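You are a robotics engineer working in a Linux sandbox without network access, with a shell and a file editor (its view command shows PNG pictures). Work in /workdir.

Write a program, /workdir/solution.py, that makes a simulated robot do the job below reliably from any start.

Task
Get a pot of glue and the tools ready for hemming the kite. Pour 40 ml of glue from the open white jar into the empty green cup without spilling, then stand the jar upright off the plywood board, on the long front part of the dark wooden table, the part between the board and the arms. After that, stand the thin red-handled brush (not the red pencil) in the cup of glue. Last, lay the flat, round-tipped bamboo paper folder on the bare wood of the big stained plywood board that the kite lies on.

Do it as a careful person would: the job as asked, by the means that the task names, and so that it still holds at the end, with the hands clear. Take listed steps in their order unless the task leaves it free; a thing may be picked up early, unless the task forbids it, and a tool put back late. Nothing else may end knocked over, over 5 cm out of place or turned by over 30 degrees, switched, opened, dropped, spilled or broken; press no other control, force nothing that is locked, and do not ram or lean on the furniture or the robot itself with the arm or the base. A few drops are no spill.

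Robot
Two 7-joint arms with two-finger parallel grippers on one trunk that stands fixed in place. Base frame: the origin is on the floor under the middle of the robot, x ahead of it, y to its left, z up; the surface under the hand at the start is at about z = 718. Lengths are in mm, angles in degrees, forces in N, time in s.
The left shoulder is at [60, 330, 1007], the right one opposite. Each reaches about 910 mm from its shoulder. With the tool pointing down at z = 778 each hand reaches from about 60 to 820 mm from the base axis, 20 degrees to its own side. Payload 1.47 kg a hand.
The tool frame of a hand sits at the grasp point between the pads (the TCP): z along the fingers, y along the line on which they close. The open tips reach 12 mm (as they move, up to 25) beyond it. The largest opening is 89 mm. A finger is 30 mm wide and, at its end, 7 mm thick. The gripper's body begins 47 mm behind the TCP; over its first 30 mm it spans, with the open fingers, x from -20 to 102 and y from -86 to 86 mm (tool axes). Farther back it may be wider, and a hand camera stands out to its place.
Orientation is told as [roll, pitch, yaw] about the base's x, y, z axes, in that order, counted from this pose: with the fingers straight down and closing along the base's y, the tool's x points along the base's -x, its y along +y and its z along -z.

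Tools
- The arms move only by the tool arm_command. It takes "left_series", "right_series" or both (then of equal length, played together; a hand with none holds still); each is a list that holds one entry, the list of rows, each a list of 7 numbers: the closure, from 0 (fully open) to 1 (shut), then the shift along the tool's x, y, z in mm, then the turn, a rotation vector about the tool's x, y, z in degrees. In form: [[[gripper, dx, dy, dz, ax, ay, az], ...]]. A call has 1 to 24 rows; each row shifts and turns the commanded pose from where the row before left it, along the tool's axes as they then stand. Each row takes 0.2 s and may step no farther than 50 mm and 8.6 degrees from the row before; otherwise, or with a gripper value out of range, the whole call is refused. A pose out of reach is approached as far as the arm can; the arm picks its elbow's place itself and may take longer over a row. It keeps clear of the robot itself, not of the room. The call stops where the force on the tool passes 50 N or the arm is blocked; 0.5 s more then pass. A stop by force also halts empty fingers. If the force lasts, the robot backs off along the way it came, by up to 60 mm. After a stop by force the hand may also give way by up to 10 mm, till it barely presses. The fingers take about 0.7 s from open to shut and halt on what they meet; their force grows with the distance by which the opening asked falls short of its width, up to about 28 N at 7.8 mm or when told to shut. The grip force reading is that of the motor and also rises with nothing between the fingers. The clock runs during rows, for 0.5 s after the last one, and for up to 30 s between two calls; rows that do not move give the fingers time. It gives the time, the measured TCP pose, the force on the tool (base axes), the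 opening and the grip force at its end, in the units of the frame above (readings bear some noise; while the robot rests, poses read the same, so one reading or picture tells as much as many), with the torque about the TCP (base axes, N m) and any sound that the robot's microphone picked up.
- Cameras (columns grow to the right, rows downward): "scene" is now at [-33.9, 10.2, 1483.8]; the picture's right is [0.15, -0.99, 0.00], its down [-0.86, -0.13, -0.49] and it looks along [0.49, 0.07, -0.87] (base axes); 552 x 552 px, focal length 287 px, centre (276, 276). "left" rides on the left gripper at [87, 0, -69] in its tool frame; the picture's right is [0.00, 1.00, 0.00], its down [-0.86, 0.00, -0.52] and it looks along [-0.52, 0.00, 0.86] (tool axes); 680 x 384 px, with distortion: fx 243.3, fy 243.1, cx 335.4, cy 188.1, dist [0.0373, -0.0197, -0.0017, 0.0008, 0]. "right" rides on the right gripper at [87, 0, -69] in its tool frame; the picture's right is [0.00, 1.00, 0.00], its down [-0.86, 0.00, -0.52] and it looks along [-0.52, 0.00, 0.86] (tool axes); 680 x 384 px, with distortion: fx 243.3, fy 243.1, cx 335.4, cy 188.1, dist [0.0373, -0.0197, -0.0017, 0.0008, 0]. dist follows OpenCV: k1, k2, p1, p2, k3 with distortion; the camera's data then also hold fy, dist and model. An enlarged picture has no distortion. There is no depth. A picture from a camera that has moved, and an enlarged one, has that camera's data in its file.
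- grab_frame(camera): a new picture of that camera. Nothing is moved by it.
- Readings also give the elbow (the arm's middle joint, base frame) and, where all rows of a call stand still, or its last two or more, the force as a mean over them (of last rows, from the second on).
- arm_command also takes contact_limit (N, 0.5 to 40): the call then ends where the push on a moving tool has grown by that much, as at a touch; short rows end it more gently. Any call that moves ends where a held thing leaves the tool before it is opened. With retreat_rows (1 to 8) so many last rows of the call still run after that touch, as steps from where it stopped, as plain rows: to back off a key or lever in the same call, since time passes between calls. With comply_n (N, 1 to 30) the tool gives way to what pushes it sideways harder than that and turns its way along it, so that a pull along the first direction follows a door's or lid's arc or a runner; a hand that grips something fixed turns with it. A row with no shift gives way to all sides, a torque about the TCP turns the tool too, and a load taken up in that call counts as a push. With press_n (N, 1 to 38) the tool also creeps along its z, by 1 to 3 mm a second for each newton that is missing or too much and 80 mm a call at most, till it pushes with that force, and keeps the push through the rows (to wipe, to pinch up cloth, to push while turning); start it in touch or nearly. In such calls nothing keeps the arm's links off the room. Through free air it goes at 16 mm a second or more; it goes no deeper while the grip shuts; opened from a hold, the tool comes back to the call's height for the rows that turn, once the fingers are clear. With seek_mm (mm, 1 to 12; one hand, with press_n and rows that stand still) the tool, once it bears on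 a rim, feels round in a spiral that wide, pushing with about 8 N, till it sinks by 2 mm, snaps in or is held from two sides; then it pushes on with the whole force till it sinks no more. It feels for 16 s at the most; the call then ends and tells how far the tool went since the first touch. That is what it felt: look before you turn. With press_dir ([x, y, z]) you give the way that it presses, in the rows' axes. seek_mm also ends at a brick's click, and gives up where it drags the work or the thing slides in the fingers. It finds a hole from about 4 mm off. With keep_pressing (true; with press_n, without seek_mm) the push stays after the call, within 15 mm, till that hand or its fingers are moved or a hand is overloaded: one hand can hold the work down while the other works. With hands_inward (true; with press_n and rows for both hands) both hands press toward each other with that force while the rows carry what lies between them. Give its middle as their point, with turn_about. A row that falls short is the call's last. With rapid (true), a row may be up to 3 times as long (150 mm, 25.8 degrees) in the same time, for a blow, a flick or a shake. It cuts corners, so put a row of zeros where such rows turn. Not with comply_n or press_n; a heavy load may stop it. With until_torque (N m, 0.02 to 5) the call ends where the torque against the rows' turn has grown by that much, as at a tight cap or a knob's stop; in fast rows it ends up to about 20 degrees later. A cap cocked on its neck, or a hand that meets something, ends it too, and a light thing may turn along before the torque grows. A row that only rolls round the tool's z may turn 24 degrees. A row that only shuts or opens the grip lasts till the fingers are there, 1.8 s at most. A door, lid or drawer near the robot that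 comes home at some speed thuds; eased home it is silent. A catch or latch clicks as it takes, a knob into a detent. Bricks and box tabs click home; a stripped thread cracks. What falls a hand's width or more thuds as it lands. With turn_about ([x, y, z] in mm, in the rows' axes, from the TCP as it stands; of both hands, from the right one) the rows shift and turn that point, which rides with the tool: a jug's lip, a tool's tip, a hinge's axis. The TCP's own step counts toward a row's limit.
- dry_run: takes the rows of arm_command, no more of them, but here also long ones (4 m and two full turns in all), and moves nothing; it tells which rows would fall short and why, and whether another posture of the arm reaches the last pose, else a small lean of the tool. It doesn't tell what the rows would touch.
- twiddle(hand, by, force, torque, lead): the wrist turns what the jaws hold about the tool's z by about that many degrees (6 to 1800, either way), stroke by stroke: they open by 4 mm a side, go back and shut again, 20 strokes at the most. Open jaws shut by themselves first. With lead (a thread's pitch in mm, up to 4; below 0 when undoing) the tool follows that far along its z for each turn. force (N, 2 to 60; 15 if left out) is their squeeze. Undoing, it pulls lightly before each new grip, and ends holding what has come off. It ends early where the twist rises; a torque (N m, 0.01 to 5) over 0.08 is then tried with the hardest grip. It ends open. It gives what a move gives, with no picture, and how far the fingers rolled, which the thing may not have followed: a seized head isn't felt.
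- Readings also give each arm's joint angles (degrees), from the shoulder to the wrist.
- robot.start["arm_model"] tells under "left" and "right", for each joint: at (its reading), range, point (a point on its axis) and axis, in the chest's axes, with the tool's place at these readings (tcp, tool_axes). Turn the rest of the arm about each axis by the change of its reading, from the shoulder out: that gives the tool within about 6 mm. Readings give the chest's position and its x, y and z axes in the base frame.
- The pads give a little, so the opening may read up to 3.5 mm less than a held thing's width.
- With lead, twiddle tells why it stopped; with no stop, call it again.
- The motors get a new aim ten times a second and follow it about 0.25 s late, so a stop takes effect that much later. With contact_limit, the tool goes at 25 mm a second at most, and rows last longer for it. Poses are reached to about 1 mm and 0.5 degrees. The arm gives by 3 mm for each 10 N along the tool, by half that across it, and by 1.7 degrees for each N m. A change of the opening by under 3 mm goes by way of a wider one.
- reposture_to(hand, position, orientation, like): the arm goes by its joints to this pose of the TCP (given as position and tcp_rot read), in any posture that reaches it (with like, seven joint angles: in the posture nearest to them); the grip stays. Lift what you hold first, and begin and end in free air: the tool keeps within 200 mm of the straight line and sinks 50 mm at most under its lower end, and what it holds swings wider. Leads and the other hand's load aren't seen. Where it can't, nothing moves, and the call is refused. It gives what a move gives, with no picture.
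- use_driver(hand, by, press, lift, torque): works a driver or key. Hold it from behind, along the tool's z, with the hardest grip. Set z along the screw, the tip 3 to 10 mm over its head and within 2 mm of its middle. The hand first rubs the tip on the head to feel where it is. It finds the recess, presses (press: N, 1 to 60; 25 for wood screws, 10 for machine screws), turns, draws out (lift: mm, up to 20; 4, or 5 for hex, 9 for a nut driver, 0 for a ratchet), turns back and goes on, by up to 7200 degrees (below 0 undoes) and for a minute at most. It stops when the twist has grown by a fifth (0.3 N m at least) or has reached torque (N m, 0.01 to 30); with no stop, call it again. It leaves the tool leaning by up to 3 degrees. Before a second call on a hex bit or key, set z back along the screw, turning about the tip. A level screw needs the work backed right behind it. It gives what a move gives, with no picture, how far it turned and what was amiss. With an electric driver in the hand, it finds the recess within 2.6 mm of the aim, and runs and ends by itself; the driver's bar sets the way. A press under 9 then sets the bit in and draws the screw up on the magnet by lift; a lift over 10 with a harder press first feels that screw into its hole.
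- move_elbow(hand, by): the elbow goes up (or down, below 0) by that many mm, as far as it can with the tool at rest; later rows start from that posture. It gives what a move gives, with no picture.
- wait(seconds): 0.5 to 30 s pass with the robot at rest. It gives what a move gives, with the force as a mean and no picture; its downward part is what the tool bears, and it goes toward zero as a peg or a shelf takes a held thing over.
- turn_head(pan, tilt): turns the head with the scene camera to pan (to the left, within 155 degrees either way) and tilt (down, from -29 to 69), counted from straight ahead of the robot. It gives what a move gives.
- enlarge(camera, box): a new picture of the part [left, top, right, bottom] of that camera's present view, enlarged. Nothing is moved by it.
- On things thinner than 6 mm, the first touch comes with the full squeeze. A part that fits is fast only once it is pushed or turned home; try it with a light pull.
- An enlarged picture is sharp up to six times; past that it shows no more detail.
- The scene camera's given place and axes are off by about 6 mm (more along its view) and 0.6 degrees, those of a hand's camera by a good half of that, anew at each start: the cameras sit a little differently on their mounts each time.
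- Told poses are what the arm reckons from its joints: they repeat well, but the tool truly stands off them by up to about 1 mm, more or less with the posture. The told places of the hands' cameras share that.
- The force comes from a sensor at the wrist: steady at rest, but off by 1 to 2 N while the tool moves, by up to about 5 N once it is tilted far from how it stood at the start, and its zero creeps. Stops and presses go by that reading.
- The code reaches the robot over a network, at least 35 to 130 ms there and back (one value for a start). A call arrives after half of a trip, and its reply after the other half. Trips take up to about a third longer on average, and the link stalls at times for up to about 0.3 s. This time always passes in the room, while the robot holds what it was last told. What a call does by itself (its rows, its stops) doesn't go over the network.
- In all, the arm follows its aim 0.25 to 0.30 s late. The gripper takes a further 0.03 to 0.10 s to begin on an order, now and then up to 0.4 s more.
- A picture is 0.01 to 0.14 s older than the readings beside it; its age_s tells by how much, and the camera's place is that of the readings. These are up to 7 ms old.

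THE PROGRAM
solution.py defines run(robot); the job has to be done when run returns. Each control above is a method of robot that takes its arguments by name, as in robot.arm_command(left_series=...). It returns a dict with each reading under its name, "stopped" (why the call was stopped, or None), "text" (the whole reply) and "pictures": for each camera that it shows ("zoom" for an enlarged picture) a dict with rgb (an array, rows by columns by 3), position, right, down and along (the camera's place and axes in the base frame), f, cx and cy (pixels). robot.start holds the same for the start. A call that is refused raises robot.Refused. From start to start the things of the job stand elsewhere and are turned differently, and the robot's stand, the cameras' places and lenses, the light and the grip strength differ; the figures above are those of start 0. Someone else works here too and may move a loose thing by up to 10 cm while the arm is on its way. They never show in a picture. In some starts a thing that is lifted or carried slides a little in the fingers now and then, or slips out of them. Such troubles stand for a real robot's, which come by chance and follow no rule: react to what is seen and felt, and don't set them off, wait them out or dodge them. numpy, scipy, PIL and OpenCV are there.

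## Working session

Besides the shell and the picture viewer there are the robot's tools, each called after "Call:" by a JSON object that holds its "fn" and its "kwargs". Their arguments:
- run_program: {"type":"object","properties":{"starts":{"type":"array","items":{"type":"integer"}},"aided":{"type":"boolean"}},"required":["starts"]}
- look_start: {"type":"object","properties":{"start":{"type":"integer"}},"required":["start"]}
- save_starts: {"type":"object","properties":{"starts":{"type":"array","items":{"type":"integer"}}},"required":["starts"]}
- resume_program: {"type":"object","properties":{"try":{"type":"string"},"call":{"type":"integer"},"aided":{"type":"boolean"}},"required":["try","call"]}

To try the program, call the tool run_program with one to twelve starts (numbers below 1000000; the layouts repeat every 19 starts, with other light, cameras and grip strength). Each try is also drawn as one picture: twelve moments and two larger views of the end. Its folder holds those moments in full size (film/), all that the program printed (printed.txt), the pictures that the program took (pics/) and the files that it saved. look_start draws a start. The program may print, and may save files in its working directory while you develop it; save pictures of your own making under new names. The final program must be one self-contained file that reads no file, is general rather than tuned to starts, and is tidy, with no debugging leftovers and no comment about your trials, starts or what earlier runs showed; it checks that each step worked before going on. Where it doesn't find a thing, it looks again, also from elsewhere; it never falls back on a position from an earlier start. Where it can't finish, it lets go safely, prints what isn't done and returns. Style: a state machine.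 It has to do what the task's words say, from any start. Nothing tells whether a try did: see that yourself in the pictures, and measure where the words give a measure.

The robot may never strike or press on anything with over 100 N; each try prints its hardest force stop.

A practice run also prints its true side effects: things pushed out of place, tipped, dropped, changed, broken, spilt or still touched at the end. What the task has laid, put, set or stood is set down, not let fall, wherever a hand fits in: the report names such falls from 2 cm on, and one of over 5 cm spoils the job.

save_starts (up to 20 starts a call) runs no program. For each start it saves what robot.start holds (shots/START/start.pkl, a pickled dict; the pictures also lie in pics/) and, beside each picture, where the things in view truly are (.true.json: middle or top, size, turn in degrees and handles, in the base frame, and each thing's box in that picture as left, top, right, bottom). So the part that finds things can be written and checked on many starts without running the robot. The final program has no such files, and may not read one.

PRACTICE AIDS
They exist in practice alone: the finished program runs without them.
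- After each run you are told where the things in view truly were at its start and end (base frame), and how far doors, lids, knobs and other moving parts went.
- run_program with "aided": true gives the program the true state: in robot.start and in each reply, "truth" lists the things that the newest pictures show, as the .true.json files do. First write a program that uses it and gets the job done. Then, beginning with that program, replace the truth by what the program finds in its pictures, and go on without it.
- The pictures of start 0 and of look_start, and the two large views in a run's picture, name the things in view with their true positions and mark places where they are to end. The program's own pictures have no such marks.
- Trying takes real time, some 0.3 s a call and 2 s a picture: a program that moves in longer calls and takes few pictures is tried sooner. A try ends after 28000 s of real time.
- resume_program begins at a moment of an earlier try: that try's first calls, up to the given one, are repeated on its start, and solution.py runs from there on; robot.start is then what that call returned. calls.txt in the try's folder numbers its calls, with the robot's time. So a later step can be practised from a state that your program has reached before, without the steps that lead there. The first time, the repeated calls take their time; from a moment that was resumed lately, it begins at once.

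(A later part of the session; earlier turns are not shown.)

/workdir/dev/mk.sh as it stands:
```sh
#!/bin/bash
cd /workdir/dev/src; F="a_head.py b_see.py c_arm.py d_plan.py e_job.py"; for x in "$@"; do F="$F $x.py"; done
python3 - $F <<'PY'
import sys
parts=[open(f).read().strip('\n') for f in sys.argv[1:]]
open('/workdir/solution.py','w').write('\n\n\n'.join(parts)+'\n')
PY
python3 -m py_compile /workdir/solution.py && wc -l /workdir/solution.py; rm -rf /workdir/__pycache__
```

```bash
cd /workdir; cat dev/src/e_job.py
```

```text
# ---------------------------------------------------------------- the job

class State(Enum):
    SURVEY = auto()
    TAKE_JAR = auto()
    BRING_JAR = auto()
    POUR = auto()
    CHECK_LEVEL = auto()
    SET_JAR_DOWN = auto()
    TAKE_BRUSH = auto()
    BRING_BRUSH = auto()
    STAND_BRUSH = auto()
    TAKE_FOLDER = auto()
    LAY_FOLDER = auto()
    RECOVER = auto()
    GIVE_UP = auto()
    DONE = auto()


Step = namedtuple("Step", "words take carry")
STEPS = {
    "glue": Step("pour the glue into the cup", State.TAKE_JAR, State.BRING_JAR),
    "jar": Step("stand the jar on the table", State.TAKE_JAR, State.SET_JAR_DOWN),
    "brush": Step("stand the brush in the cup", State.TAKE_BRUSH, State.BRING_BRUSH),
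    "folder": Step("lay the folder on the board", State.TAKE_FOLDER, State.LAY_FOLDER),
}


class Job:
    """The state machine: each state is a method that returns the next state."""

    TRIES = 16
    HELD_WIDTHS = {"jar": (50, 73), "brush": (2, 11), "folder": (15, 27)}
    OPENINGS = {"jar": Arm.FULL_OPENING, "brush": 38, "folder": 50}
    DRY_TILT, FIRST_TILT, LAST_TILT = 62, 78, 112
    ML_PER_DEGREE = 4.5

    def __init__(self, robot):
        self.link = Link(robot)
        self.head = Head(self.link)
        self.arms = [Arm(self.link, "right"), Arm(self.link, "left")]
        self.state = State.SURVEY
        self.done = dict.fromkeys(STEPS, False)
        self.tries, self.blocks = Counter(), Counter()
        self.things, self.surfaces = {}, None
        self.held = self.hold = self.grasp = self.mouth_error = None
        self.heading, self.tilt, self.glue = 0.0, 0.0, 0.0
        self.lean = level(0)

    @property
    def step(self):
        return next((name for name in STEPS if not self.done[name]), None)

    def run(self):
        while self.state is not State.DONE:
            if self.tries[self.step] > self.TRIES:
                self.state = State.GIVE_UP
            try:
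                self.state = getattr(self, self.state.name.lower())()
            except Setback as setback:
                print(f"{self.state.name}: {setback}")
                self.tries[self.step] += 1
                self.blocks[self.state] += isinstance(setback, Blocked)
                self.state = State.RECOVER

    # ---- looking

    def glimpse(self, name, overview):
        """Find a thing in the overview and then in a closer picture from the head; or None."""
        rough = FINDERS[name](overview, WORK_AREA)
        if rough is None:
            return None
        area = square_around(rough.at, 130)
        return FINDERS[name](self.head.look(corners(area, 100)), area)

    def other_views(self):
        """Pictures of the work area part by part: from the head, then from a free hand above it."""
        for area in quarters(WORK_AREA):
            yield self.head.look(corners(area, 100)), area
        for area, arm in product(quarters(WORK_AREA), self.arms):
            middle = area.mean(0)
            pose = arm.viewing_pose(middle, arm.bearing(middle), 70, 400)
            if not (self.held and arm is self.arm) and arm.posture(pose) is not None:
                arm.swing_to(pose, arm.posture(pose))
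                picture = arm.look(corners(area, 100))
                arm.park()
                yield picture, area

    def locate(self, name, overview):
        findings = (FINDERS[name](picture, area) for picture, area in self.other_views())
        thing = self.glimpse(name, overview) or next(filter(None, findings), None)
        if thing is None:
            raise Setback(f"the {name} was not found")
        self.things[name] = thing
        return thing

    def confirm(self, name, reach, others=()):
        """Find a thing again with the hand's camera, and the others too where they show."""
        area = square_around(self.things[name].at, reach + 100)
        picture = self.arm.look(corners(area, 100))
        seen = FINDERS[name](picture, area)
        if seen is None or apart(seen.at, self.things[name].at) > reach:
            raise Setback(f"the {name} is not where it was")
        self.things[name] = seen
        for other in others:
            near = FINDERS[other](picture, square_around(self.things[other].at, 35))
            self.things[other] = near or self.things[other]
        return seen

    def align_head(self, cup):
        """Correct the head camera's place by the cup, which the hand has just seen from close by."""
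        area = square_around(cup.at, 70)
        seen = find_cup(self.head.look(corners(area, 100)), area)
        if seen and apart(seen.at, cup.at) < 40:
            self.head.correction += cup.at - seen.at

    def survey(self):
        """Look over the table with the arms out of the way, check what is done and choose what comes next."""
        for arm in self.arms:
            arm.park()
        self.head.aim(WORK_AREA.mean(0))
        overview = self.head.look(corners(WORK_AREA, 100))
        self.surfaces = Surfaces(overview)
        cup, jar = self.locate("cup", overview), self.locate("jar", overview)
        self.done["jar"] = self.done["jar"] and self.surfaces.is_on_table(jar)
        if self.done["glue"]:
            self.done["brush"] = is_brush_in_cup(self.head.look(corners(square_around(cup.at, 60), 150)), cup)
        if self.step == "brush":
            self.locate("brush", overview)
        if self.step in ("folder", None):
            folder = self.locate("folder", overview)
            self.done["folder"] = self.done["folder"] and self.surfaces.is_on_board(folder)
        else:
            self.things["folder"] = self.glimpse("folder", overview)
        if self.step is None:
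            print(f"All done; the cup holds about {self.glue:.0f} ml of glue.")
            return State.DONE
        self.tries[self.step] += 1
        return STEPS[self.step].take

    # ---- choosing a way

    def columns(self, with_jar=True):
        """What stands up from the table, as upright columns; the cup comes first."""
        cup, jar = self.things["cup"].at, self.things["jar"].at
        columns = [(*cup[:2], CUP_RIM, TABLE_Z + CUP_HEIGHT)] + self.surfaces.columns()
        if with_jar:
            columns.append((*jar[:2], JAR_RADIUS, BOARD_Z + JAR_HEIGHT))
        if self.done["brush"]:
            columns += [(*(cup + out * self.lean)[:2], 0.3 * out, TABLE_Z + 50 + 1.25 * out) for out in (40, 60, 80)]
        return columns

    def pick(self, routes, from_here):
        """The best route, or a later one if moves of this state were blocked before; or None."""
        usable = (found for found in routes if found and (not from_here or found.arm.can_follow(found.poses)))
        best = list(islice(usable, 1 + self.blocks[self.state]))
        return best[self.blocks[self.state] % len(best)] if best else None

    def choose(self, routes, from_here=True):
        found = self.pick(routes, from_here)
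        if found is None:
            raise Setback("no way was found")
        return found

    # ---- taking and holding

    def is_holding(self, name):
        low, high = self.HELD_WIDTHS[name]
        return self.arm.closure == 1 and low < self.arm.opening < high

    def check_hold(self):
        if not self.is_holding(self.held):
            raise Setback(f"the {self.held} has left the fingers")

    def grip(self, name):
        self.arm.set_opening(0)
        if not self.is_holding(name):
            raise Setback(f"the fingers did not close on the {name}")
        self.grasp = self.arm.pose

    def lift(self, name, height):
        self.held = name
        self.arm.move(shifted(self.grasp, 15 * UP), step=5)
        self.check_hold()
        self.arm.move(shifted(self.grasp, height * UP), step=15)
        self.check_hold()

    def let_go(self):
        self.arm.set_opening(self.OPENINGS[self.held])
        self.held = None

    def plan_from_above(self, name, approaches, onward):
        """Bring an open hand over the thing and plan the grasp from what that hand sees."""
        def routes(arms, postures):
            return take_routes(arms, postures, approaches, self.OPENINGS[name], self.columns(name != "jar"), onward)

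        for _ in range(2):
            found = self.choose(routes(self.arms, [None, None]), from_here=False)
            if found.arm is not self.arm:
                self.arm.park()
            self.arm = found.arm
            self.arm.swing_to(found.poses[0], found.first_posture)
            self.arm.set_opening(self.OPENINGS[name])
            self.confirm(name, 120, [other for other in ("cup", "jar") if other != name])
            found = self.pick(routes([self.arm], [self.arm.joints]), from_here=True)
            if found:
                return found.poses
        raise Blocked(f"the {name} cannot be reached")

    def close_in(self, name, approaches, onward):
        """Come near the thing in stages, making sure at each that it is still there; give the grasp."""
        lookout, *stages, grasp = self.plan_from_above(name, approaches, onward)
        planned = seen = self.things[name]
        self.arm.move(lookout, shifted(stages[0], 30 * UP))
        for stage in stages:
            self.arm.move(shifted(stage, seen.at - planned.at), step=15, contact_limit=4)
            seen = self.confirm(name, 14)
            agreement = 1.0 if name == "jar" else seen.along @ planned.along
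            if (abs(agreement) if name == "folder" else agreement) < 0.97:
                raise Setback(f"the {name} has turned")
        return shifted(grasp, seen.at - planned.at)

    def pick_up_flat(self, name, width, approaches, onward):
        """Feel for the surface beside a flat thing, pinch it and lift it a little."""
        arm_opening = self.OPENINGS[name]
        grasp = self.close_in(name, lambda arm: approaches(self.things[name], arm_opening), onward)
        self.arm.move(shifted(grasp, 15 * UP), step=15)
        self.arm.touch_down(grasp.p[2], 7)
        self.arm.move(shifted(self.arm.pose, (finger_reach(width) - finger_reach(arm_opening) + 1.2) * UP))
        self.grip(name)
        self.lift(name, CARRY_HEIGHT)

    # ---- the glue

    def see_mouth(self):
        pose = self.arm.pose
        box = np.array(list(product((25, 65), (-42, 42), (-55, 25))))
        mouth = find_held_mouth(self.arm.look(in_room(pose, box)), pose)
        if mouth is None:
            raise Setback("the jar's mouth does not show between the fingers")
        return mouth

    def watch_jar(self):
        """Make sure that the jar is held, and follow it if it has slid or turned in the fingers."""
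        self.check_hold()
        mouth = self.see_mouth() - self.mouth_error
        if np.linalg.norm(mouth - self.hold.point) > 5.5:
            self.hold = jar_hold(mouth)
            self.tilt -= 3

    def take_jar(self):
        self.hold = jar_hold(GRIPPED_MOUTH)
        grasp = self.close_in(
            "jar", lambda arm: jar_approaches(arm, self.things["jar"]),
            lambda arm, posture, grasp: pour_routes(arm, posture, shifted(grasp, 130 * UP), self.hold, self.things["cup"]))
        self.arm.move(grasp, step=10, contact_limit=4)
        self.grip("jar")
        self.mouth_error = self.see_mouth() - GRIPPED_MOUTH
        if np.linalg.norm(self.mouth_error) > 14:
            raise Setback("the jar does not stand in the middle of the fingers")
        self.lift("jar", 130)
        return STEPS[self.step].carry

    def tilt_jar(self, *tilts, turn, higher=0.0):
        poses = [pour_pose(self.hold, self.things["cup"], self.heading, tilt, higher) for tilt in tilts]
        self.arm.move(*poses, step=20, turn=turn)

    def read_level(self):
        """Measure the glue in the cup, which must still stand under the jar; tell whether the level showed."""
        expected = self.things["cup"].at + CUP_HEIGHT * UP
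        picture = self.arm.look(circle(expected, CUP_RIM + 10, around(12)))
        rim = find_rim(picture, expected, True)
        if rim is None or apart(rim, expected) > 13:
            raise Setback("the cup is not where it was")
        glue = glue_in_cup(picture, rim)
        if glue is not None:
            self.glue = glue
        return glue is not None

    def bring_jar(self):
        arm = self.arm
        self.watch_jar()
        approach = self.choose(pour_routes(arm, arm.joints, arm.pose, self.hold, self.things["cup"])).poses[1:4]
        self.heading = facing(approach[-1])
        arm.move(approach[0], step=25, turn=5)
        self.watch_jar()
        arm.move(*[pour_pose(self.hold, self.things["cup"], self.heading, tilt, higher, 25)
                   for tilt, higher in ((30, 20), (55, 50))], step=25, turn=5)
        self.watch_jar()
        self.confirm("cup", 120)
        self.tilt_jar(self.DRY_TILT, turn=4, higher=50)
        self.confirm("cup", 20)
        self.tilt_jar(self.DRY_TILT, turn=4)
        self.watch_jar()
        self.confirm("cup", 12)
        self.read_level()
        self.tilt = max(self.FIRST_TILT, self.tilt) - 6
        return State.POUR if self.glue < GLUE_ML - 3 else State.CHECK_LEVEL

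    def pour(self):
        """Tilt a little farther, by less as the amount is neared, and let the glue run."""
        lead_in = [tilt for tilt in (70, 80) if dip_of(self.arm.pose) - self.hold.dip + 2 < tilt < self.tilt]
        if lead_in:
            self.tilt_jar(*lead_in, turn=4)
        self.tilt += float(np.clip((GLUE_ML + 2 - self.glue) / self.ML_PER_DEGREE, 1, 6))
        self.tilt_jar(self.tilt, turn=1.5)
        self.link.wait(np.interp(self.glue, [0, 20], [1.0, 2.5]))
        self.watch_jar()
        more = self.read_level() and self.glue < GLUE_ML and self.tilt < self.LAST_TILT
        return State.POUR if more else State.CHECK_LEVEL

    def check_level(self):
        """Stop the flow and measure the glue at rest."""
        tilt = dip_of(self.arm.pose) - self.hold.dip
        self.tilt_jar(*[back for back in (80, 70) if back < tilt], self.DRY_TILT, turn=4)
        self.link.wait(1.5)
        if not self.read_level():
            raise Setback("the level of the glue does not show")
        if self.glue < GLUE_ML - 3:
            if self.tilt < self.LAST_TILT:
                return State.POUR
            print("The jar gives no more glue.")
            return State.GIVE_UP
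        self.done["glue"] = True
        self.right_jar()
        self.link.wait(1.5)
        return State.SET_JAR_DOWN

    def right_jar(self):
        """Bring the jar upright with its lip staying over the same spot, so that drips follow the rest."""
        pose = self.arm.pose
        tilt = dip_of(pose) - self.hold.dip
        lip = in_room(pose, lip_of(self.hold).point)
        higher = max(0.0, lip[2] - TABLE_Z - lip_height(tilt))
        spot = Thing(at_height(lip, TABLE_Z))
        if tilt > 8:
            self.arm.move(*[pour_pose(self.hold, spot, facing(pose), back, max(higher, 15 * (back < 60)))
                            for back in (80, 62, 50, 30, 0) if back < tilt - 2], step=25, turn=5)

    def set_jar_down(self):
        arm = self.arm
        self.watch_jar()
        places = self.surfaces.places_for_jar(self.things["cup"], self.things["folder"], arm.side)
        above, down, _, _ = self.choose(jar_down_routes(arm, self.hold, places, self.columns(with_jar=False))).poses
        mouth = in_room(down, self.hold.point)
        arm.move(above, step=25, turn=5)
        for height in (45, 20):
            self.watch_jar()
            down = held_pose(self.hold, mouth, facing(above), 0)
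            arm.move(shifted(down, height * UP), step=15, turn=4)
        self.check_hold()
        arm.touch_down(down.p[2], 12)
        self.check_hold()
        self.let_go()
        self.done["jar"] = True
        arm.move(backed_off(arm.pose, 85), step=15)
        arm.move(raised(arm.pose, FREE_Z))
        return State.SURVEY

    # ---- the brush

    def brush_routes(self, arm, posture, start, hold):
        return brush_routes(arm, posture, start, hold, self.things["cup"], self.things["folder"], self.columns())

    def watch_brush(self):
        """Make sure that the brush is held and measure how; give the picture."""
        self.check_hold()
        pose = self.arm.pose
        picture = self.arm.look(in_room(pose, list(product((75, -200), (-40, 40), [BRUSH_DEPTH]))))
        hold = find_held_brush(picture, pose)
        if hold is None:
            raise Setback("the brush does not lie well in the fingers")
        self.hold = hold
        return picture

    def take_brush(self):
        self.pick_up_flat("brush", BRUSH_WIDTH, brush_approaches, lambda arm, posture, grasp: self.brush_routes(
            arm, posture, shifted(grasp, CARRY_HEIGHT * UP), brush_hold(grasp)))
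        return State.BRING_BRUSH

    def bring_brush(self):
        arm = self.arm
        try:
            self.watch_brush()
        except Setback:
            if self.is_holding("brush"):
                self.put_back()
            raise
        poses = self.choose(self.brush_routes(arm, arm.joints, arm.pose, self.hold)).poses
        self.heading = facing(poses[-1])
        arm.move(*poses[:-5], step=25, turn=7)
        self.check_hold()
        self.align_head(self.confirm("cup", 120))
        return State.STAND_BRUSH

    def stand_brush(self):
        arm = self.arm

        def poses(stages):
            return brush_poses(self.hold, self.things["cup"], self.heading, stages)

        self.watch_brush()
        arm.move(*poses(BRUSH_TO_RIM), step=25, turn=6)
        if not is_cup_under_brush(self.watch_brush(), arm.pose):
            raise Setback("the cup is not under the brush")
        self.lean = level(self.heading)
        arm.move(*poses(BRUSH_TO_RIM[-1:] + BRUSH_TO_FLOOR), step=8, contact_limit=4)
        self.check_hold()
        self.let_go()
        arm.move(backed_off(arm.pose, 70), step=15)
        arm.move(raised(arm.pose, FREE_Z))
        return State.SURVEY

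    # ---- the folder

    def take_folder(self):
        places = self.surfaces.places_for_folder()
        self.pick_up_flat("folder", FOLDER_WIDTH, folder_approaches, lambda arm, posture, grasp: folder_routes(
            arm, posture, shifted(grasp, CARRY_HEIGHT * UP), folder_hold(grasp, self.things["folder"]), places,
            self.columns()))
        self.hold = folder_hold(self.grasp, self.things["folder"])
        return State.LAY_FOLDER

    def lay_folder(self):
        arm = self.arm
        routes = folder_routes(arm, arm.joints, arm.pose, self.hold, self.surfaces.places_for_folder(), self.columns())
        *glide, down, away = self.choose(routes).poses
        arm.move(*glide, shifted(down, 14 * UP), step=25, turn=7)
        self.check_hold()
        arm.touch_down(down.p[2], 8)
        self.check_hold()
        arm.move(shifted(arm.pose, 0.7 * UP))
        self.let_go()
        self.done["folder"] = True
        arm.move(shifted(arm.pose, 30 * UP), step=10)
        arm.move(away)
        return State.SURVEY

    # ---- when something goes wrong

    def withdraw(self):
        """Bring the hand, with what it still holds, up into free air."""
        arm = self.arm
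        if self.held and not self.is_holding(self.held):
            self.held = None
        if self.held == "jar":
            self.right_jar()
        if not self.held and arm.closure == 1 and arm.opening > 1.5:
            arm.set_opening(min(Arm.FULL_OPENING, arm.opening + 30))
        if not self.held and arm.pose.p[2] < FREE_Z - 50:
            arm.move(backed_off(arm.pose, 50), step=15)
        if arm.pose.p[2] < FREE_Z - 5:
            arm.move(raised(arm.pose, FREE_Z), step=20)

    def recover(self):
        arm = self.arm
        self.withdraw()
        if not self.held:
            return State.SURVEY
        if self.step in ("glue", "brush"):
            if apart(arm.pose.p, self.things["cup"].at) < 150:
                arm.move(shifted(arm.pose, -150 * level(facing(arm.pose))), step=25)
            self.locate("cup", self.head.look(corners(WORK_AREA, 100)))
        return STEPS[self.step].carry

    def put_back(self):
        """Set the held thing down where it was taken from and let go of it."""
        arm = self.arm
        if not arm.is_at(shifted(self.grasp, CARRY_HEIGHT * UP), 10, 5):
            self.withdraw()
            paths = glides(arm.pose, raised(self.grasp, FREE_Z), 0)
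            arm.move(*self.choose(route(arm, path, arm.joints) for path in paths).poses, step=25, turn=6)
        arm.move(shifted(self.grasp, 35 * UP), step=20)
        arm.touch_down(self.grasp.p[2], 30)
        self.let_go()

    def give_up(self):
        print("Not done: " + "; ".join(STEPS[name].words for name in STEPS if not self.done[name]))
        try:
            if self.held and self.is_holding(self.held):
                self.put_back()
            self.withdraw()
        except Setback as setback:
            print(f"The hand could not be cleared: {setback}")
        return State.DONE


def run(robot):
    Job(robot).run()
```

```bash
cd /workdir; cat dev/src/d_plan.py dev/src/z_log.py
```

```text
# ---------------------------------------------------------------- planning

Route = namedtuple("Route", "arm poses first_posture last_posture")


def route(arm, poses, posture=None):
    """The poses as a route if the arm can follow them, from the posture given or from one that suits."""
    first = arm.posture(poses[0]) if posture is None else posture
    last = arm.trace(first, poses)
    return None if last is None else Route(arm, poses, first, last)


def held_pose(hold, place, heading, tilt):
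    """The tool pose that puts the held point at the place, the held thing tilted forward."""
    R = tool_axes(heading, hold.dip + tilt)
    return Pose(place - R @ hold.point, R)


def sideways(arm, point, angle):
    """The heading that turns from the arm's line of reach toward the other arm."""
    return arm.bearing(point) - arm.side * angle


def take_routes(arms, postures, approaches, opening, columns, onward):
    """Ways to a grasp from which the thing can be carried on; roomy ones come first."""
    spheres = hand_spheres(opening)
    options = [(clearance(poses, spheres, columns), arm, posture, poses)
               for rank in zip(*map(approaches, arms)) for arm, posture, poses in zip(arms, postures, rank)]
    for gap, arm, posture, poses in sorted(options, key=lambda option: -min(option[0] // 8, 3)):
        found = route(arm, poses, posture) if gap > 4 else None
        if found and any(onward(arm, found.last_posture, poses[-1])):
            yield found


def glides(start, goal, lift):
    """Paths from one pose to another, `lift` higher than both: straight or bent, turning either way round."""
    across = level(heading_of(goal.p - start.p) + 90)
    turn = wrap(facing(goal) - facing(start))
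    for bend, spin in product((0, 90, -90, 180, -180, 280, -280), (turn, turn - math.copysign(360, turn))):
        yield [Pose(start.p + k * (goal.p - start.p) + bend * math.sin(math.pi * k) * across + lift * UP,
                    tool_axes(facing(start) + k * spin, dip_of(start) + k * (dip_of(goal) - dip_of(start))))
               for k in np.linspace(0, 1, 9)]


def carry_routes(arm, posture, start, endings, spheres, columns):
    """Ways to carry a flat thing to one of the endings, which are lists of poses; low ones come first."""
    gap = min(30, clearance([start], spheres, columns) - 2)
    for lift, ending in product((0, 90, 170), endings):
        if clearance(ending[:1], spheres, columns) > gap and route(arm, ending):
            for glide in glides(start, ending[0], lift):
                if clearance([start, *glide, ending[0]], spheres, columns) > gap:
                    yield route(arm, glide + ending, posture)


def jar_hold(mouth):
    """The hold of the jar by the middle of its mouth, given in the tool frame; its axis runs through the TCP."""
    return Hold(mouth, math.degrees(math.atan2(-mouth[2], mouth[0])))


def lip_of(hold):
    return Hold(hold.point + JAR_MOUTH * tool_axes(0, hold.dip)[0], hold.dip)


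GRIPPED_MOUTH = (JAR_HEIGHT - JAR_GRIP_HEIGHT) * tool_axes(0, JAR_GRIP_DIP)[2]


def jar_approaches(arm, jar):
    for angle in (35, 50, 20, 65, 80, 5, 95, -30, -50):
        heading = sideways(arm, jar.at, angle)
        grasp = Pose(jar.at + JAR_GRIP_HEIGHT * UP, tool_axes(heading, JAR_GRIP_DIP))
        lookout = shifted(raised(grasp, FREE_Z), -170 * level(heading))
        yield [lookout, backed_off(grasp, 85), backed_off(grasp, 52), grasp]


def lip_height(tilt):
    """How high above the table the lip has to be for the jar's side to clear the cup."""
    return CUP_HEIGHT + np.interp(tilt, [0, 30, 50, 60, 70, 80, 90], [115, 100, 64, 47, 36, 28, 23])


def pour_pose(hold, cup, heading, tilt, higher=0.0, behind=0.0):
    """The tilted jar with its lip over the middle of the cup."""
    lip = cup.at + (lip_height(tilt) + higher) * UP + (3 - behind) * level(heading)
    return held_pose(lip_of(hold), lip, heading, tilt)


def pour_routes(arm, posture, start, hold, cup):
    """Upright to above the cup, tilted so far that the camera sees the cup past the jar, and on to pouring."""
    for angle in (75, 90, 60, 105, 45):
        heading = sideways(arm, cup.at, angle)
        approach = [pour_pose(hold, cup, heading, tilt, higher, 25) for tilt, higher in ((0, 15), (30, 20), (55, 50))]
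        pouring = [pour_pose(hold, cup, heading, tilt) for tilt in (62, 80, 95, 108)]
        yield route(arm, [start, *approach, *pouring], posture)


def jar_down_routes(arm, hold, places, columns):
    spheres = hand_spheres(Arm.FULL_OPENING)
    for place, turn in product(places, (0, -20, 20, -40, 40)):
        down = held_pose(hold, place + JAR_HEIGHT * UP, facing(arm.pose) + turn, 0)
        back = backed_off(down, 85)
        poses = [raised(down, arm.pose.p[2]), down, back, raised(back, FREE_Z)]
        if clearance(poses, spheres, columns) > 35:
            yield route(arm, poses, arm.joints)


def flat_approach(point, heading, dip, opening):
    """From above until the finger tips stand on the surface on either side of the point."""
    R = tool_axes(heading, dip)
    tips = at_height(point, TABLE_Z + 1 + 8 * abs(math.cos(math.radians(dip))))
    grasp = Pose(tips - finger_reach(opening) * R[:, 2], R)
    return [raised(grasp, FREE_Z), shifted(grasp, 45 * UP), grasp]


def brush_approaches(brush, opening):
    point = brush.at - (BRUSH_LENGTH / 2 - BRUSH_GRIP) * brush.along
    return [flat_approach(point, heading_of(-brush.along), dip, opening) for dip in (90, 102, 78)]


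def brush_hold(grasp):
    """The hold of the brush by its tip, as it lies under the grasp."""
    dip = dip_of(grasp) - 90
    return Hold(BRUSH_DEPTH * UP + (BRUSH_GRIP - BRUSH_LENGTH) * tool_axes(0, dip)[2], dip)


def brush_poses(hold, cup, heading, stages):
    """The poses for stages given as the tip's offset from the cup, its height, and the brush's lean."""
    return [held_pose(hold, cup.at + ahead * level(heading) + z * UP, heading, lean) for ahead, z, lean in stages]


BRUSH_TO_LOOKOUT = ((-330, CARRY_HEIGHT + 5, 90), (-230, 60, 50))
BRUSH_TO_RIM = ((-120, CUP_HEIGHT + 35, 28), (-2, CUP_HEIGHT + 30, 14))
BRUSH_TO_FLOOR = ((-8, 40, 19), (-14, CUP_FLOOR + 5, 26))


def brush_routes(arm, posture, start, hold, cup, folder, columns):
    """Ways into the cup, which is the first column; those that lean the handle away from the folder come first."""
    def crowding(heading):
        return max(0.0, 170 - apart(cup.at + 70 * level(heading), folder.at)) if folder else 0.0

    rod = rod_spheres(hold.point, hold.point + BRUSH_LENGTH * tool_axes(0, hold.dip)[2], BRUSH_WIDTH)
    spheres, endings = np.vstack([hand_spheres(BRUSH_WIDTH), rod]), []
    for heading in sorted((sideways(arm, cup.at, angle) for angle in (70, 85, 55, 100, 40, -60, -80)), key=crowding):
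        poses = brush_poses(hold, cup, heading, BRUSH_TO_LOOKOUT + BRUSH_TO_RIM + BRUSH_TO_FLOOR)
        if clearance(poses[1:], spheres, columns[1:]) > 15:
            raise_by = max(0.0, 30 - clearance(poses[:2], spheres, columns[1:]))
            endings.append([shifted(poses[0], raise_by * UP), *poses[1:], backed_off(poses[-1], 70)])
    return carry_routes(arm, posture, start, endings, spheres, columns)


def folder_approaches(folder, opening):
    return [flat_approach(folder.at + shift * folder.along, heading_of(way * folder.along), dip, opening)
            for dip, shift, way in product((90, 70), (0, 25, -25, 45, -45), (1, -1))]


def folder_hold(grasp, folder):
    """The hold of the folder by the middle of its underside."""
    return Hold(in_tool(grasp, at_height(folder.at, TABLE_Z + 1)), dip_of(grasp))


def folder_routes(arm, posture, start, hold, places, columns):
    half = (FOLDER_LENGTH / 2 - 8) * tool_axes(0, hold.dip)[0]
    rod = rod_spheres(hold.point - half, hold.point + half, FOLDER_WIDTH / 2 + 2)
    spheres, endings = np.vstack([hand_spheres(50), rod]), []
    for place in places:
        headings = (heading_of(place.along), heading_of(-place.along))
        for heading in sorted(headings, key=lambda heading: abs(wrap(heading - facing(start)))):
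            down = held_pose(hold, place.at, heading, 0)
            poses = [shifted(down, CARRY_HEIGHT * UP), down, raised(down, FREE_Z)]
            if clearance(poses[1:], spheres, columns) > 25:
                endings.append(poses)
    return carry_routes(arm, posture, start, endings, spheres, columns)
# ================= logging scaffolding (practice only)
import json, os, builtins, time as _time
def print(*a):
    with open("dbg.txt", "a") as f:
        builtins.print(*a, file=f)
    if not str(a[0]).startswith(" ") and not (len(a) > 1 and a[1] == "call"):
        builtins.print(*[str(x)[:90] for x in a])
NAMES = {"jar": "glue jar", "cup": "rinse cup", "brush": "glue brush", "folder": "bamboo paper folder"}
TRUTH = {}
LOG = []
CUR = {"n": 0}
_call = Link.call
def call(self, control, **arguments):
    CUR["n"] += 1
    reply = _call(self, control, **arguments)
    if reply.get("stopped"):
        print("   stop", CUR["n"], control, reply["stopped"][:75], reply[JOB.arm.name + "_position"], reply[JOB.arm.name + "_contact_force"])
    if control == "dry_run" and "every row" not in reply["text"]:
        print("   dry", CUR["n"], reply["text"][:250])
    for line in reply["text"].split("\n"):
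        if "sound" in line or "heard" in line:
            print("   ", CUR["n"], line)
    if reply.get("pictures"):
        seen = {t["name"]: t for t in reply.get("truth", [])}
        for k, n in NAMES.items():
            if n in seen:
                old = TRUTH.get(n)
                if old and JOB.held != k and np.linalg.norm(np.array(old["centre"]) - seen[n]["centre"]) > 2:
                    print("   moved", CUR["n"], JOB.state.name, k, old["centre"], old["yaw"], "->", seen[n]["centre"], seen[n]["yaw"], seen[n]["tilt"])
        TRUTH.update(seen)
        LOG.append(dict(n=CUR["n"], state=JOB.state.name, held=JOB.held, arm=JOB.arm.name, camera=arguments.get("camera"), done=int(sum(JOB.done.values())),
                        p=JOB.arm.pose.p.tolist(), R=JOB.arm.pose.R.tolist(), opening=JOB.arm.opening, time=self.readings["time"],
                        truth={k: seen.get(n) for k, n in {**NAMES, "board": "plywood work board"}.items()}))
        json.dump(LOG, open("log.json", "w"))
    return reply
Link.call = call
def spy(name, after):
    f = getattr(Job, name)
    def wrapped(self, *a, **k):
        r = f(self, *a, **k)
        after(self, r, *a)
        return r
    setattr(Job, name, wrapped)
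def err(name, thing):
    t = TRUTH.get(NAMES[name])
    return (thing.at[:2] - (t["centre"][:2] if t else 0)).round(1) if thing else None
spy("confirm", lambda self, r, name, *a: print("   confirm", CUR["n"], name, err(name, r)))
spy("glimpse", lambda self, r, name, *a: print("   glimpse", CUR["n"], name, err(name, r)))
spy("align_head", lambda self, r, *a: print("   head", self.head.correction.round(1)))
def after_level(self, r):
    LOG[-1]["tag"] = f"{self.state.name[:4]} {self.tilt:.1f} {self.glue:.1f}"
    print("   level", CUR["n"], self.state.name, f"tilt {self.tilt:.1f} true", TRUTH.get("glue jar", {}).get("tilt"), f"ml {self.glue:.1f}", r, "hold", self.hold.point.round(1), round(self.hold.dip, 1))
spy("read_level", after_level)
spy("watch_brush", lambda self, r: print("   brush", CUR["n"], self.hold.point.round(1), round(self.hold.dip, 1)))
spy("take_jar", lambda self, r: print("   mouth error", self.mouth_error.round(1), "jar", in_tool(self.arm.pose, TRUTH["glue jar"]["centre"]).round(1) if TRUTH else None))
for state in State:
    if state is not State.DONE:
        def wrapped(self, f=getattr(Job, state.name.lower()), state=state):
            print(state.name, "call", CUR["n"], "t", self.link.readings["time"], "cpu", round(_time.process_time()), self.arm.name, np.round(self.arm.reading("joint angles")).astype(int).tolist(), "w", self.arm.opening)
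            return f(self)
        setattr(Job, state.name.lower(), wrapped)
def run(robot):
    global JOB
    JOB = Job(robot)
    JOB.run()
    print("END t", JOB.link.readings["time"])
```

```bash
cd /workdir; cat dev/src/b_see.py
```

```text
# ---------------------------------------------------------------- pictures

class Picture:
    """A pinhole picture that is sampled at points of the room."""

    def __init__(self, shot):
        self.rgb = np.asarray(shot["rgb"], np.float32)
        self.position = np.array(shot["position"], float)
        self.axes = np.column_stack([shot["right"], shot["down"], shot["along"]]).astype(float)
        self.f = float(shot["f"])
        self.centre = np.array([shot["cx"], shot["cy"]], float)

    def project(self, points):
        local = (np.asarray(points) - self.position) @ self.axes
        return self.centre + self.f * local[..., :2] / np.maximum(local[..., 2:], 1.0)

    def shows(self, points):
        uv = self.project(points)
        return np.all((uv > 1) & (uv < np.array(self.rgb.shape[1::-1]) - 2), -1)

    def sample(self, points):
        """The colours at a grid of points; outside the picture they are those of its border."""
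        uv = np.clip(self.project(points), -9, 2000).astype(np.float32)
        return cv2.remap(self.rgb, uv, None, cv2.INTER_LINEAR, borderMode=cv2.BORDER_REPLICATE)


def redness(rgb):
    """About 0.8 for the brush, 0.2 for wood, 0 for paper and glue, -0.8 for the cup."""
    return np.log((rgb[..., 0] + 4) / (rgb[..., 1] + 4))


def yellowness(rgb):
    """About 0.3 for wood and bamboo, 0 for paper, metal, the jar and the cup."""
    return np.log((rgb[..., 1] + 4) / (rgb[..., 2] + 4))


def paleness(rgb):
    return np.log(rgb[..., 2] + 8)


def greenness(rgb):
    """From 0 to 1: how much a colour is the cup's."""
    return np.clip((-0.1 - redness(rgb)) / 0.35, 0, 1) * np.clip((0.27 - abs(yellowness(rgb))) / 0.1, 0, 1)


def is_red(rgb):
    return (redness(rgb) > 0.5) & (yellowness(rgb) < 0.55) & (rgb[..., 0] > 30)


def grid(centre, along, halves, step):
    """A level rectangle of points: rows follow each other along `along`, columns to its left."""
    a, b = (np.arange(-round(half / step), round(half / step) + 1) * step for half in halves)
    return centre + a[:, None, None] * along + b[:, None] * np.cross(UP, along)


def chart(area, z, step):
    return grid(at_height(area.mean(0), z), level(0), (area[1] - area[0])[:2] / 2, step)


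def ring_mean(image, inner, outer, step):
    reach = math.ceil(outer / step)
    radius = np.hypot(*np.mgrid[-reach:reach + 1, -reach:reach + 1]) * step
    kernel = ((radius >= inner) & (radius <= outer)).astype(np.float32)
    return cv2.filter2D(image.astype(np.float32), -1, kernel / kernel.sum(), borderType=cv2.BORDER_CONSTANT)


def peak(score):
    return np.unravel_index(np.argmax(score), score.shape)


def steepest_rise(profiles, positions, blur):
    """Where each profile rises most steeply, and by how much it rises there."""
    slope = ndimage.gaussian_filter1d(profiles, blur, axis=1, order=1, mode="nearest")
    at = np.clip(slope.argmax(1), 1, len(positions) - 2)
    before, top, after = (slope[np.arange(len(slope)), at + k] for k in (-1, 0, 1))
    fraction = np.clip((after - before) / np.maximum(2 * (2 * top - before - after), 1e-9), -1, 1)
    return np.interp(at + fraction, np.arange(len(positions)), positions), top * blur * 2.5


def fit_circle(picture, channel, least, centre, radius, reaches, free=False):
    """Fit a level circle to the edge where the channel rises outward; give its centre and the share seen.

    If `free`, the circle's height is not taken as known but follows from its size in the picture.
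    """
    angles = around(90)
    outward = circle(np.zeros(3), 1.0, angles)
    share = 0.0
    for reach in reaches:
        radii = radius + np.linspace(-reach, reach, 41)
        points = centre + radii[:, None] * outward[:, None]
        blur = max(0.5, np.linalg.norm(centre - picture.position) / picture.f) * 20 / reach
        edge, rise = steepest_rise(channel(picture.sample(points)), radii, min(blur, 8))
        good = (rise > least) & (abs(edge - radius) < 0.9 * reach) & picture.shows(points).all(1)
        if good.sum() < 20:
            return centre, 0.0
        found = (edge[:, None] * outward)[good, :2]

        def misfit(v):
            return np.linalg.norm(found - v[:2], axis=1) - radius - free * v[2]

        shift = least_squares(misfit, np.zeros(3), loss="cauchy", f_scale=0.12 * reach).x
        share = np.sum(abs(misfit(shift)) < 1.3) / len(angles)
        centre = centre + [shift[0], shift[1], 0]
        centre = picture.position + (centre - picture.position) * radius / (radius + free * shift[2])
    return centre, share


# ---------------------------------------------------------------- the things

def find_rim(picture, near, free):
    rim, share = fit_circle(picture, lambda rgb: -greenness(rgb), 0.35, near, CUP_RIM, (9, 5, 3), free)
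    return rim if share > 0.3 else None


def find_cup(picture, area):
    """A green ring at the height of the rim, with no green around its far side."""
    points = chart(area, TABLE_Z + CUP_HEIGHT, 2)
    green = greenness(picture.sample(points)) * picture.shows(points)
    score = ring_mean(green, 31, 36, 2) - 0.6 * ring_mean(green, 41, 47, 2)
    best = peak(score)
    rim = find_rim(picture, points[best], False) if score[best] > 0.35 else None
    return None if rim is None else Thing(at_height(rim, TABLE_Z))


def jar_likeness(picture, mouths):
    """How well a white ring around a grey hollow shows at each of the places."""
    angles = around(16)
    shape = np.vstack([circle(np.zeros(3), radius, angles) for radius in (JAR_MOUTH - 2.3, 18.0, 8.0)])
    rgb = picture.sample(mouths[:, None] + shape)
    ring, hollow = paleness(rgb[:, :16]), paleness(rgb[:, 16:32])
    tint = np.maximum(abs(redness(rgb) - 0.02) - 0.09, 0) + np.maximum(abs(yellowness(rgb) - 0.06) - 0.13, 0)
    darkness = np.maximum(np.median(ring, 1) - np.median(paleness(rgb[:, 16:]), 1) - 1.3, 0)
    return np.sort(np.clip(ring - hollow, -0.3, 0.5), 1)[:, :12].mean(1) - 5 * tint.mean(1) - darkness


def find_jar(picture, area):
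    points = chart(area, BOARD_Z + JAR_HEIGHT - 1, 2)
    rgb = picture.sample(points)
    white = (rgb[..., 2] > 95) & (yellowness(rgb) < 0.17) & (abs(redness(rgb)) < 0.17) & picture.shows(points)
    mouths = points[ring_mean(white, 23, 29, 2) > 0.6]
    if not len(mouths):
        return None
    score = np.concatenate([jar_likeness(picture, part) for part in np.array_split(mouths, 1 + len(mouths) // 20000)])
    if score.max() < 0.1:
        return None
    mouth, share = fit_circle(picture, paleness, 0.12, mouths[score.argmax()], JAR_BORE, (5, 3))
    return Thing(at_height(mouth, BOARD_Z - 1)) if share > 0.4 else None


def ferrule_likeness(picture, end, outward):
    """How well a grey ferrule and tan bristles go on from an end of the red handle."""
    def colour(ahead, aside):
        patch = grid(end + ahead * outward + aside * np.cross(UP, outward), outward, (5, 2), 1)
        return np.median(picture.sample(patch), (0, 1))

    def standing_out(ahead):
        return min(np.abs(np.log((colour(ahead, 0) + 4) / (colour(ahead, aside) + 4))).max() for aside in (-12, 12))

    ferrule, bristles = colour(9, 0), colour(27, 0)
    grey = 0.2 - abs(yellowness(ferrule) - 0.02) - abs(redness(ferrule) - 0.02)
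    tan = min(yellowness(bristles) - 0.1, redness(bristles), 0.3 - redness(bristles), paleness(bristles) - 3.8)
    return min(grey, 0.15) + min(tan, 0.05) + 0.3 * min(standing_out(9), 0.3) + 0.3 * min(standing_out(27), 0.2)


def find_brush(picture, area):
    """A thin red rod, no longer than the handle, with a ferrule and bristles at one end."""
    points = chart(area, BOARD_Z + 4, 1)
    rgb = cv2.GaussianBlur(picture.sample(points), (0, 0), 1)
    red = is_red(rgb) & picture.shows(points)
    labels, _ = ndimage.label(cv2.dilate(red.astype(np.uint8), np.ones((7, 7), np.uint8)))
    brushes = []
    for number, box in enumerate(ndimage.find_objects(labels), 1):
        rod = points[box][red[box] & (labels[box] == number)]
        if len(rod) < 120:
            continue
        middle = rod.mean(0)
        along, across, _ = np.linalg.svd(rod - middle, full_matrices=False)[2]
        low, high = np.percentile((rod - middle) @ along, [0.3, 99.7])
        if 40 < high - low < BRUSH_HANDLE + 12 and np.std((rod - middle) @ across) < 4:
            for end, outward in ((middle + high * along, along), (middle + low * along, -along)):
                likeness = ferrule_likeness(picture, end, outward)
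                if likeness > 0.05:
                    brush = Thing(end - (BRUSH_HANDLE - BRUSH_LENGTH / 2) * outward, outward)
                    brushes.append((likeness + (high - low) / 1000, brush))
    return max(brushes, key=lambda brush: brush[0])[1] if brushes else None


def best_bar(picture, area, headings, step):
    """The best match of a tan bar of the folder's size that is paler than what lies around it."""
    best, bar = -np.inf, None
    half = np.linalg.norm(area[1] - area[0]) / 2 + FOLDER_LENGTH / 2
    for heading in headings:
        points = grid(at_height(area.mean(0), BOARD_Z + 5), level(heading), (half, half), step)
        rgb = picture.sample(points)

        def mean(image, length, width):
            return cv2.blur(image, (int(width / step) // 2 * 2 + 1, int(length / step) // 2 * 2 + 1))

        def at(image, along, aside=0):
            return np.roll(image, (-round(along / step), -round(aside / step)), (0, 1))

        pale = paleness(rgb)
        inside, line, cross = mean(pale, 24, 14), mean(pale, 24, 3), mean(pale, 5, 8)
        flank = np.minimum(inside - np.maximum(at(line, 0, 14), at(line, 0, -14)), 0.6)
        flanks = np.sort([at(flank, along) for along in (-48, -24, 0, 24, 48)], 0)
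        ends = np.minimum([at(cross, way * 68) - at(cross, way * 80) for way in (-1, 1)], 0.6)
        colour = mean(rgb, 120, 12)
        tint = np.maximum(abs(yellowness(colour) - 0.27) - 0.1, 0) + np.maximum(abs(redness(colour) - 0.13) - 0.1, 0)
        sharp = mean(at(line, 0, 8) + at(line, 0, -8) - at(line, 0, 14) - at(line, 0, -14), 100, 1)
        score = 0.6 * flanks[:3].mean(0) + 0.4 * ends.mean(0) + 0.05 * sharp - 5 * tint
        within = np.all((points[..., :2] >= area[0, :2]) & (points[..., :2] <= area[1, :2]), -1)
        score[~(within & picture.shows(points))] = -np.inf
        if score.max() > best:
            best, bar = score.max(), Thing(points[peak(score)], level(heading))
    return best, bar


def find_folder(picture, area):
    _, bar = best_bar(picture, area, range(0, 180, 6), 2.8)
    if bar is None:
        return None
    score, bar = best_bar(picture, square_around(bar.at, 10), heading_of(bar.along) + np.arange(-4.5, 5, 1.5), 1)
    return bar if score > 0.12 else None


FINDERS = {"cup": find_cup, "jar": find_jar, "brush": find_brush, "folder": find_folder}


# ---------------------------------------------------------------- glue, holds and surfaces

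def cup_bore(z):
    return CUP_BORE_FLOOR + (z - CUP_FLOOR) * (CUP_BORE_TOP - CUP_BORE_FLOOR) / (CUP_HEIGHT - CUP_FLOOR)


def glue_in_cup(picture, rim):
    """The millilitres in the cup, from the height at which the pale glue meets the wall; None if unclear."""
    def wall(z, angles):
        return circle(rim, cup_bore(z), angles) + (z - CUP_HEIGHT)[..., None] * UP

    angles, heights = around(90), np.arange(-4, 40, 0.25)
    darkness = -np.log(picture.sample(wall(*np.meshgrid(heights, angles)))[..., 0] + 15)
    edge, rise = steepest_rise(darkness, heights, 4)
    found, outward = wall(edge, angles), circle(np.zeros(3), 1.0, angles)
    sight = picture.position - found
    sight /= sight[:, 2:]
    slant = cup_bore(1.0) - cup_bore(0.0) - np.sum(sight * outward, 1)
    past_rim = np.linalg.norm(found + sight * (CUP_HEIGHT - edge)[:, None] - rim, axis=1) < CUP_BORE_TOP - 2
    under_green = greenness(picture.sample(wall(edge + 35, angles)[None]))[0] > 0.3
    good = past_rim & under_green & picture.shows(found) & (rise > 0.12) & (slant > 0.1) & (abs(edge - 18) < 20)
    if good.sum() < 12:
        return None

    def misfit(v):
        off = ((edge - v[0]) * slant - outward[:, :2] @ v[1:])[good] / 0.3
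        return np.r_[np.sign(off) * np.sqrt(np.log1p(off ** 2)) / 3, v[1:] / 0.25]

    z = least_squares(misfit, [np.median(edge[good]), 0, 0]).x[0]
    return max(0.0, math.pi * cup_bore((z + CUP_FLOOR) / 2) ** 2 * (z - CUP_FLOOR) / 1000)


def is_brush_in_cup(picture, cup):
    """Whether the red handle shows in the cup's opening."""
    points = chart(square_around(cup.at, CUP_RIM), TABLE_Z + CUP_HEIGHT, 1)
    inside = np.linalg.norm(points[..., :2] - cup.at[:2], axis=-1) < CUP_BORE_TOP - 2
    return np.sum(is_red(picture.sample(points)) & inside) > 25


def find_held_mouth(picture, pose):
    """The middle of the mouth of a jar between the fingers, in the tool frame, or None."""
    radii = np.array([JAR_BORE - 1.5, JAR_BORE + 1.5, JAR_MOUTH - 1.5, JAR_MOUTH + 1.5])
    rings = circle(np.zeros(3), radii[:, None], around(24)).reshape(-1, 3)

    def best(dips, asides, heights):
        options = []
        for dip in dips:
            axes = tool_axes(0, dip)
            mouths = np.array(list(product([0], asides, heights)))
            pale = paleness(picture.sample(in_room(pose, (mouths[:, None] + rings) @ axes))).reshape(-1, 4, 24)
            edges = np.clip(pale[:, 1] - pale[:, 0], -0.2, 0.4) + np.clip(pale[:, 2] - pale[:, 3], -0.2, 0.4)
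            score = edges.mean(1)
            options.append((score.max(), dip, *mouths[score.argmax(), 1:]))
        return max(options)

    _, dip, aside, height = best(JAR_GRIP_DIP + np.arange(-30, 31, 2), np.arange(-8, 9, 1.6), np.arange(16, 66, 2.0))
    near = np.linspace(-2, 2, 9)
    score, dip, aside, height = best(dip + near, aside + near, height + near)
    return np.array([0, aside, height]) @ tool_axes(0, dip) if score > 0.35 else None


def gap_strip(pose):
    """The strip between the finger tips along which a pinched brush runs: its x values and its points."""
    xs = np.arange(-190.0, 90.0)
    return xs, in_room(pose, [[(x, y, BRUSH_DEPTH) for y in range(-14, 15)] for x in xs])


def find_held_brush(picture, pose):
    """The hold of the brush by its tip, from where the ends of its handle show between the fingers; or None."""
    xs, strip = gap_strip(pose)
    red = (np.sum(is_red(picture.sample(strip)), 1) >= 3) & picture.shows(strip[:, 14])
    total = np.cumsum(red - 0.4)
    last = np.argmax(total - np.minimum.accumulate(total))
    first = np.argmin(total[:last + 1])
    if last - first < 70:
        return None
    eye = in_tool(pose, picture.position)
    seen = np.array([[xs[first] + 0.5, 0, BRUSH_DEPTH], [xs[last] + 0.5, 0, BRUSH_DEPTH]]) - eye

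    def along(grip, dip, distances):
        return [0, 0, BRUSH_DEPTH] + np.outer(grip - np.array(distances), tool_axes(0, dip)[2])

    grip, dip = least_squares(lambda v: np.cross(along(*v, (BRUSH_HANDLE, 0)) - eye, seen)[:, 1], [BRUSH_GRIP, 0]).x
    return Hold(along(grip, dip, [BRUSH_LENGTH])[0], dip) if 5 < grip < 58 and abs(dip) < 25 else None


def is_cup_under_brush(picture, pose):
    """Whether the cup's green shows between the fingers on both sides of the brush's lower end."""
    xs, strip = gap_strip(pose)
    green = greenness(picture.sample(strip[(xs > -130) & (xs < -85)])) > 0.3
    return min(green[:, :14].mean(), green[:, 15:].mean()) > 0.1


class Surfaces:
    """Where the table and the board are bare, from a picture of the whole work area."""

    STEP = 4

    def __init__(self, picture):
        self.points = chart(WORK_AREA, TABLE_Z + 1, self.STEP)
        rgb = cv2.medianBlur(picture.sample(self.points), 3)
        red, yellow, light = redness(rgb), yellowness(rgb), rgb[..., 1]
        light = light / np.median(light[self.points[..., 0] < FRONT_PART])
        seen = picture.shows(self.points)
        wood = seen & (red > 0) & (red < 0.5) & (yellow > 0.13) & (yellow < 0.7)
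        self.table = self.mended(seen & (red > 0.05) & (red < 0.5) & (light > 0.55) & (light < 1.6))
        self.stain = seen & (red <= 0) & (light > 0.9) & ((light < 2.4) | (yellow > 0.13))
        self.board = self.mended(wood & (light > 1.55) | self.stain)
        self.black = ndimage.binary_opening(seen & (light < 0.5), np.ones((7, 7)))

    @staticmethod
    def mended(mask):
        return ~ndimage.binary_opening(~mask, np.ones((3, 3)))

    def at(self, image, points):
        cells = (points[..., :2] - self.points[0, 0, :2]) / self.STEP
        return ndimage.map_coordinates(image.astype(float), np.moveaxis(cells, -1, 0), order=1)

    def room(self, mask, points):
        """How far the points lie inside the mask."""
        return self.at(ndimage.distance_transform_edt(np.pad(mask, 1))[1:-1, 1:-1] * self.STEP, points)

    def columns(self):
        """Black things, which may stand up from the table, as upright columns."""
        return [(x, y, 14, TABLE_Z + 55) for x, y, _ in self.points[::5, ::5][self.black[::5, ::5]]]

    def is_on_table(self, jar):
        return jar.at[0] < FRONT_PART and self.at(self.table, circle(jar.at, JAR_RADIUS + 16, around(36))).mean() > 0.3

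    def is_on_board(self, folder):
        frame = grid(folder.at, folder.along, (FOLDER_LENGTH / 2 + 8, FOLDER_WIDTH / 2 + 10), 3)
        return self.at(self.board, np.vstack([frame[0], frame[-1], frame[:, 0], frame[:, -1]])).mean() > 0.95

    def places_for_jar(self, cup, folder, side):
        """Bare places on the table's front part, beyond the cup and away from the folder; the best first."""
        def cost(place):
            crowding = max(0, 170 - apart(place, cup.at)) + (max(0, 215 - apart(place, folder.at)) if folder else 0)
            return apart(place, cup.at + [-80, -190 * side, 0]) + 5 * crowding

        places = self.points[::8, ::8].reshape(-1, 3) - UP
        free = (self.room(self.table, places) > 65) & (places[:, 0] < FRONT_PART - 65)
        return sorted(places[free], key=cost)[:30]

    def places_for_folder(self):
        """Places on the board's bare wood, well away from its edges and from what lies on it; the best first."""
        middles, options = self.points[::5, ::5].reshape(-1, 3), []
        for heading in range(0, 180, 30):
            bars = middles[:, None] + np.linspace(-0.5, 0.5, 11)[:, None] * FOLDER_LENGTH * level(heading)
            room = self.room(self.board, bars).min(1)
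            stained = np.clip(35 - self.room(~self.stain, bars), 0, 25).mean(1)
            score = np.minimum(room, 55) - 2 * stained - 0.2 * np.maximum(bars[..., 0].max(1) - 740, 0)
            options += [(score[i], Thing(at_height(middles[i], BOARD_Z), level(heading))) for i in np.flatnonzero(room > 28)]
        places = []
        for _, place in sorted(options, key=lambda option: -option[0]):
            if all(apart(place.at, other.at) > 35 or place.along @ other.along < 0.99 for other in places):
                places.append(place)
        return places[:16]
```

```bash
cd /workdir; dev/mk.sh z_log
```

```text
1553 /workdir/solution.py
```

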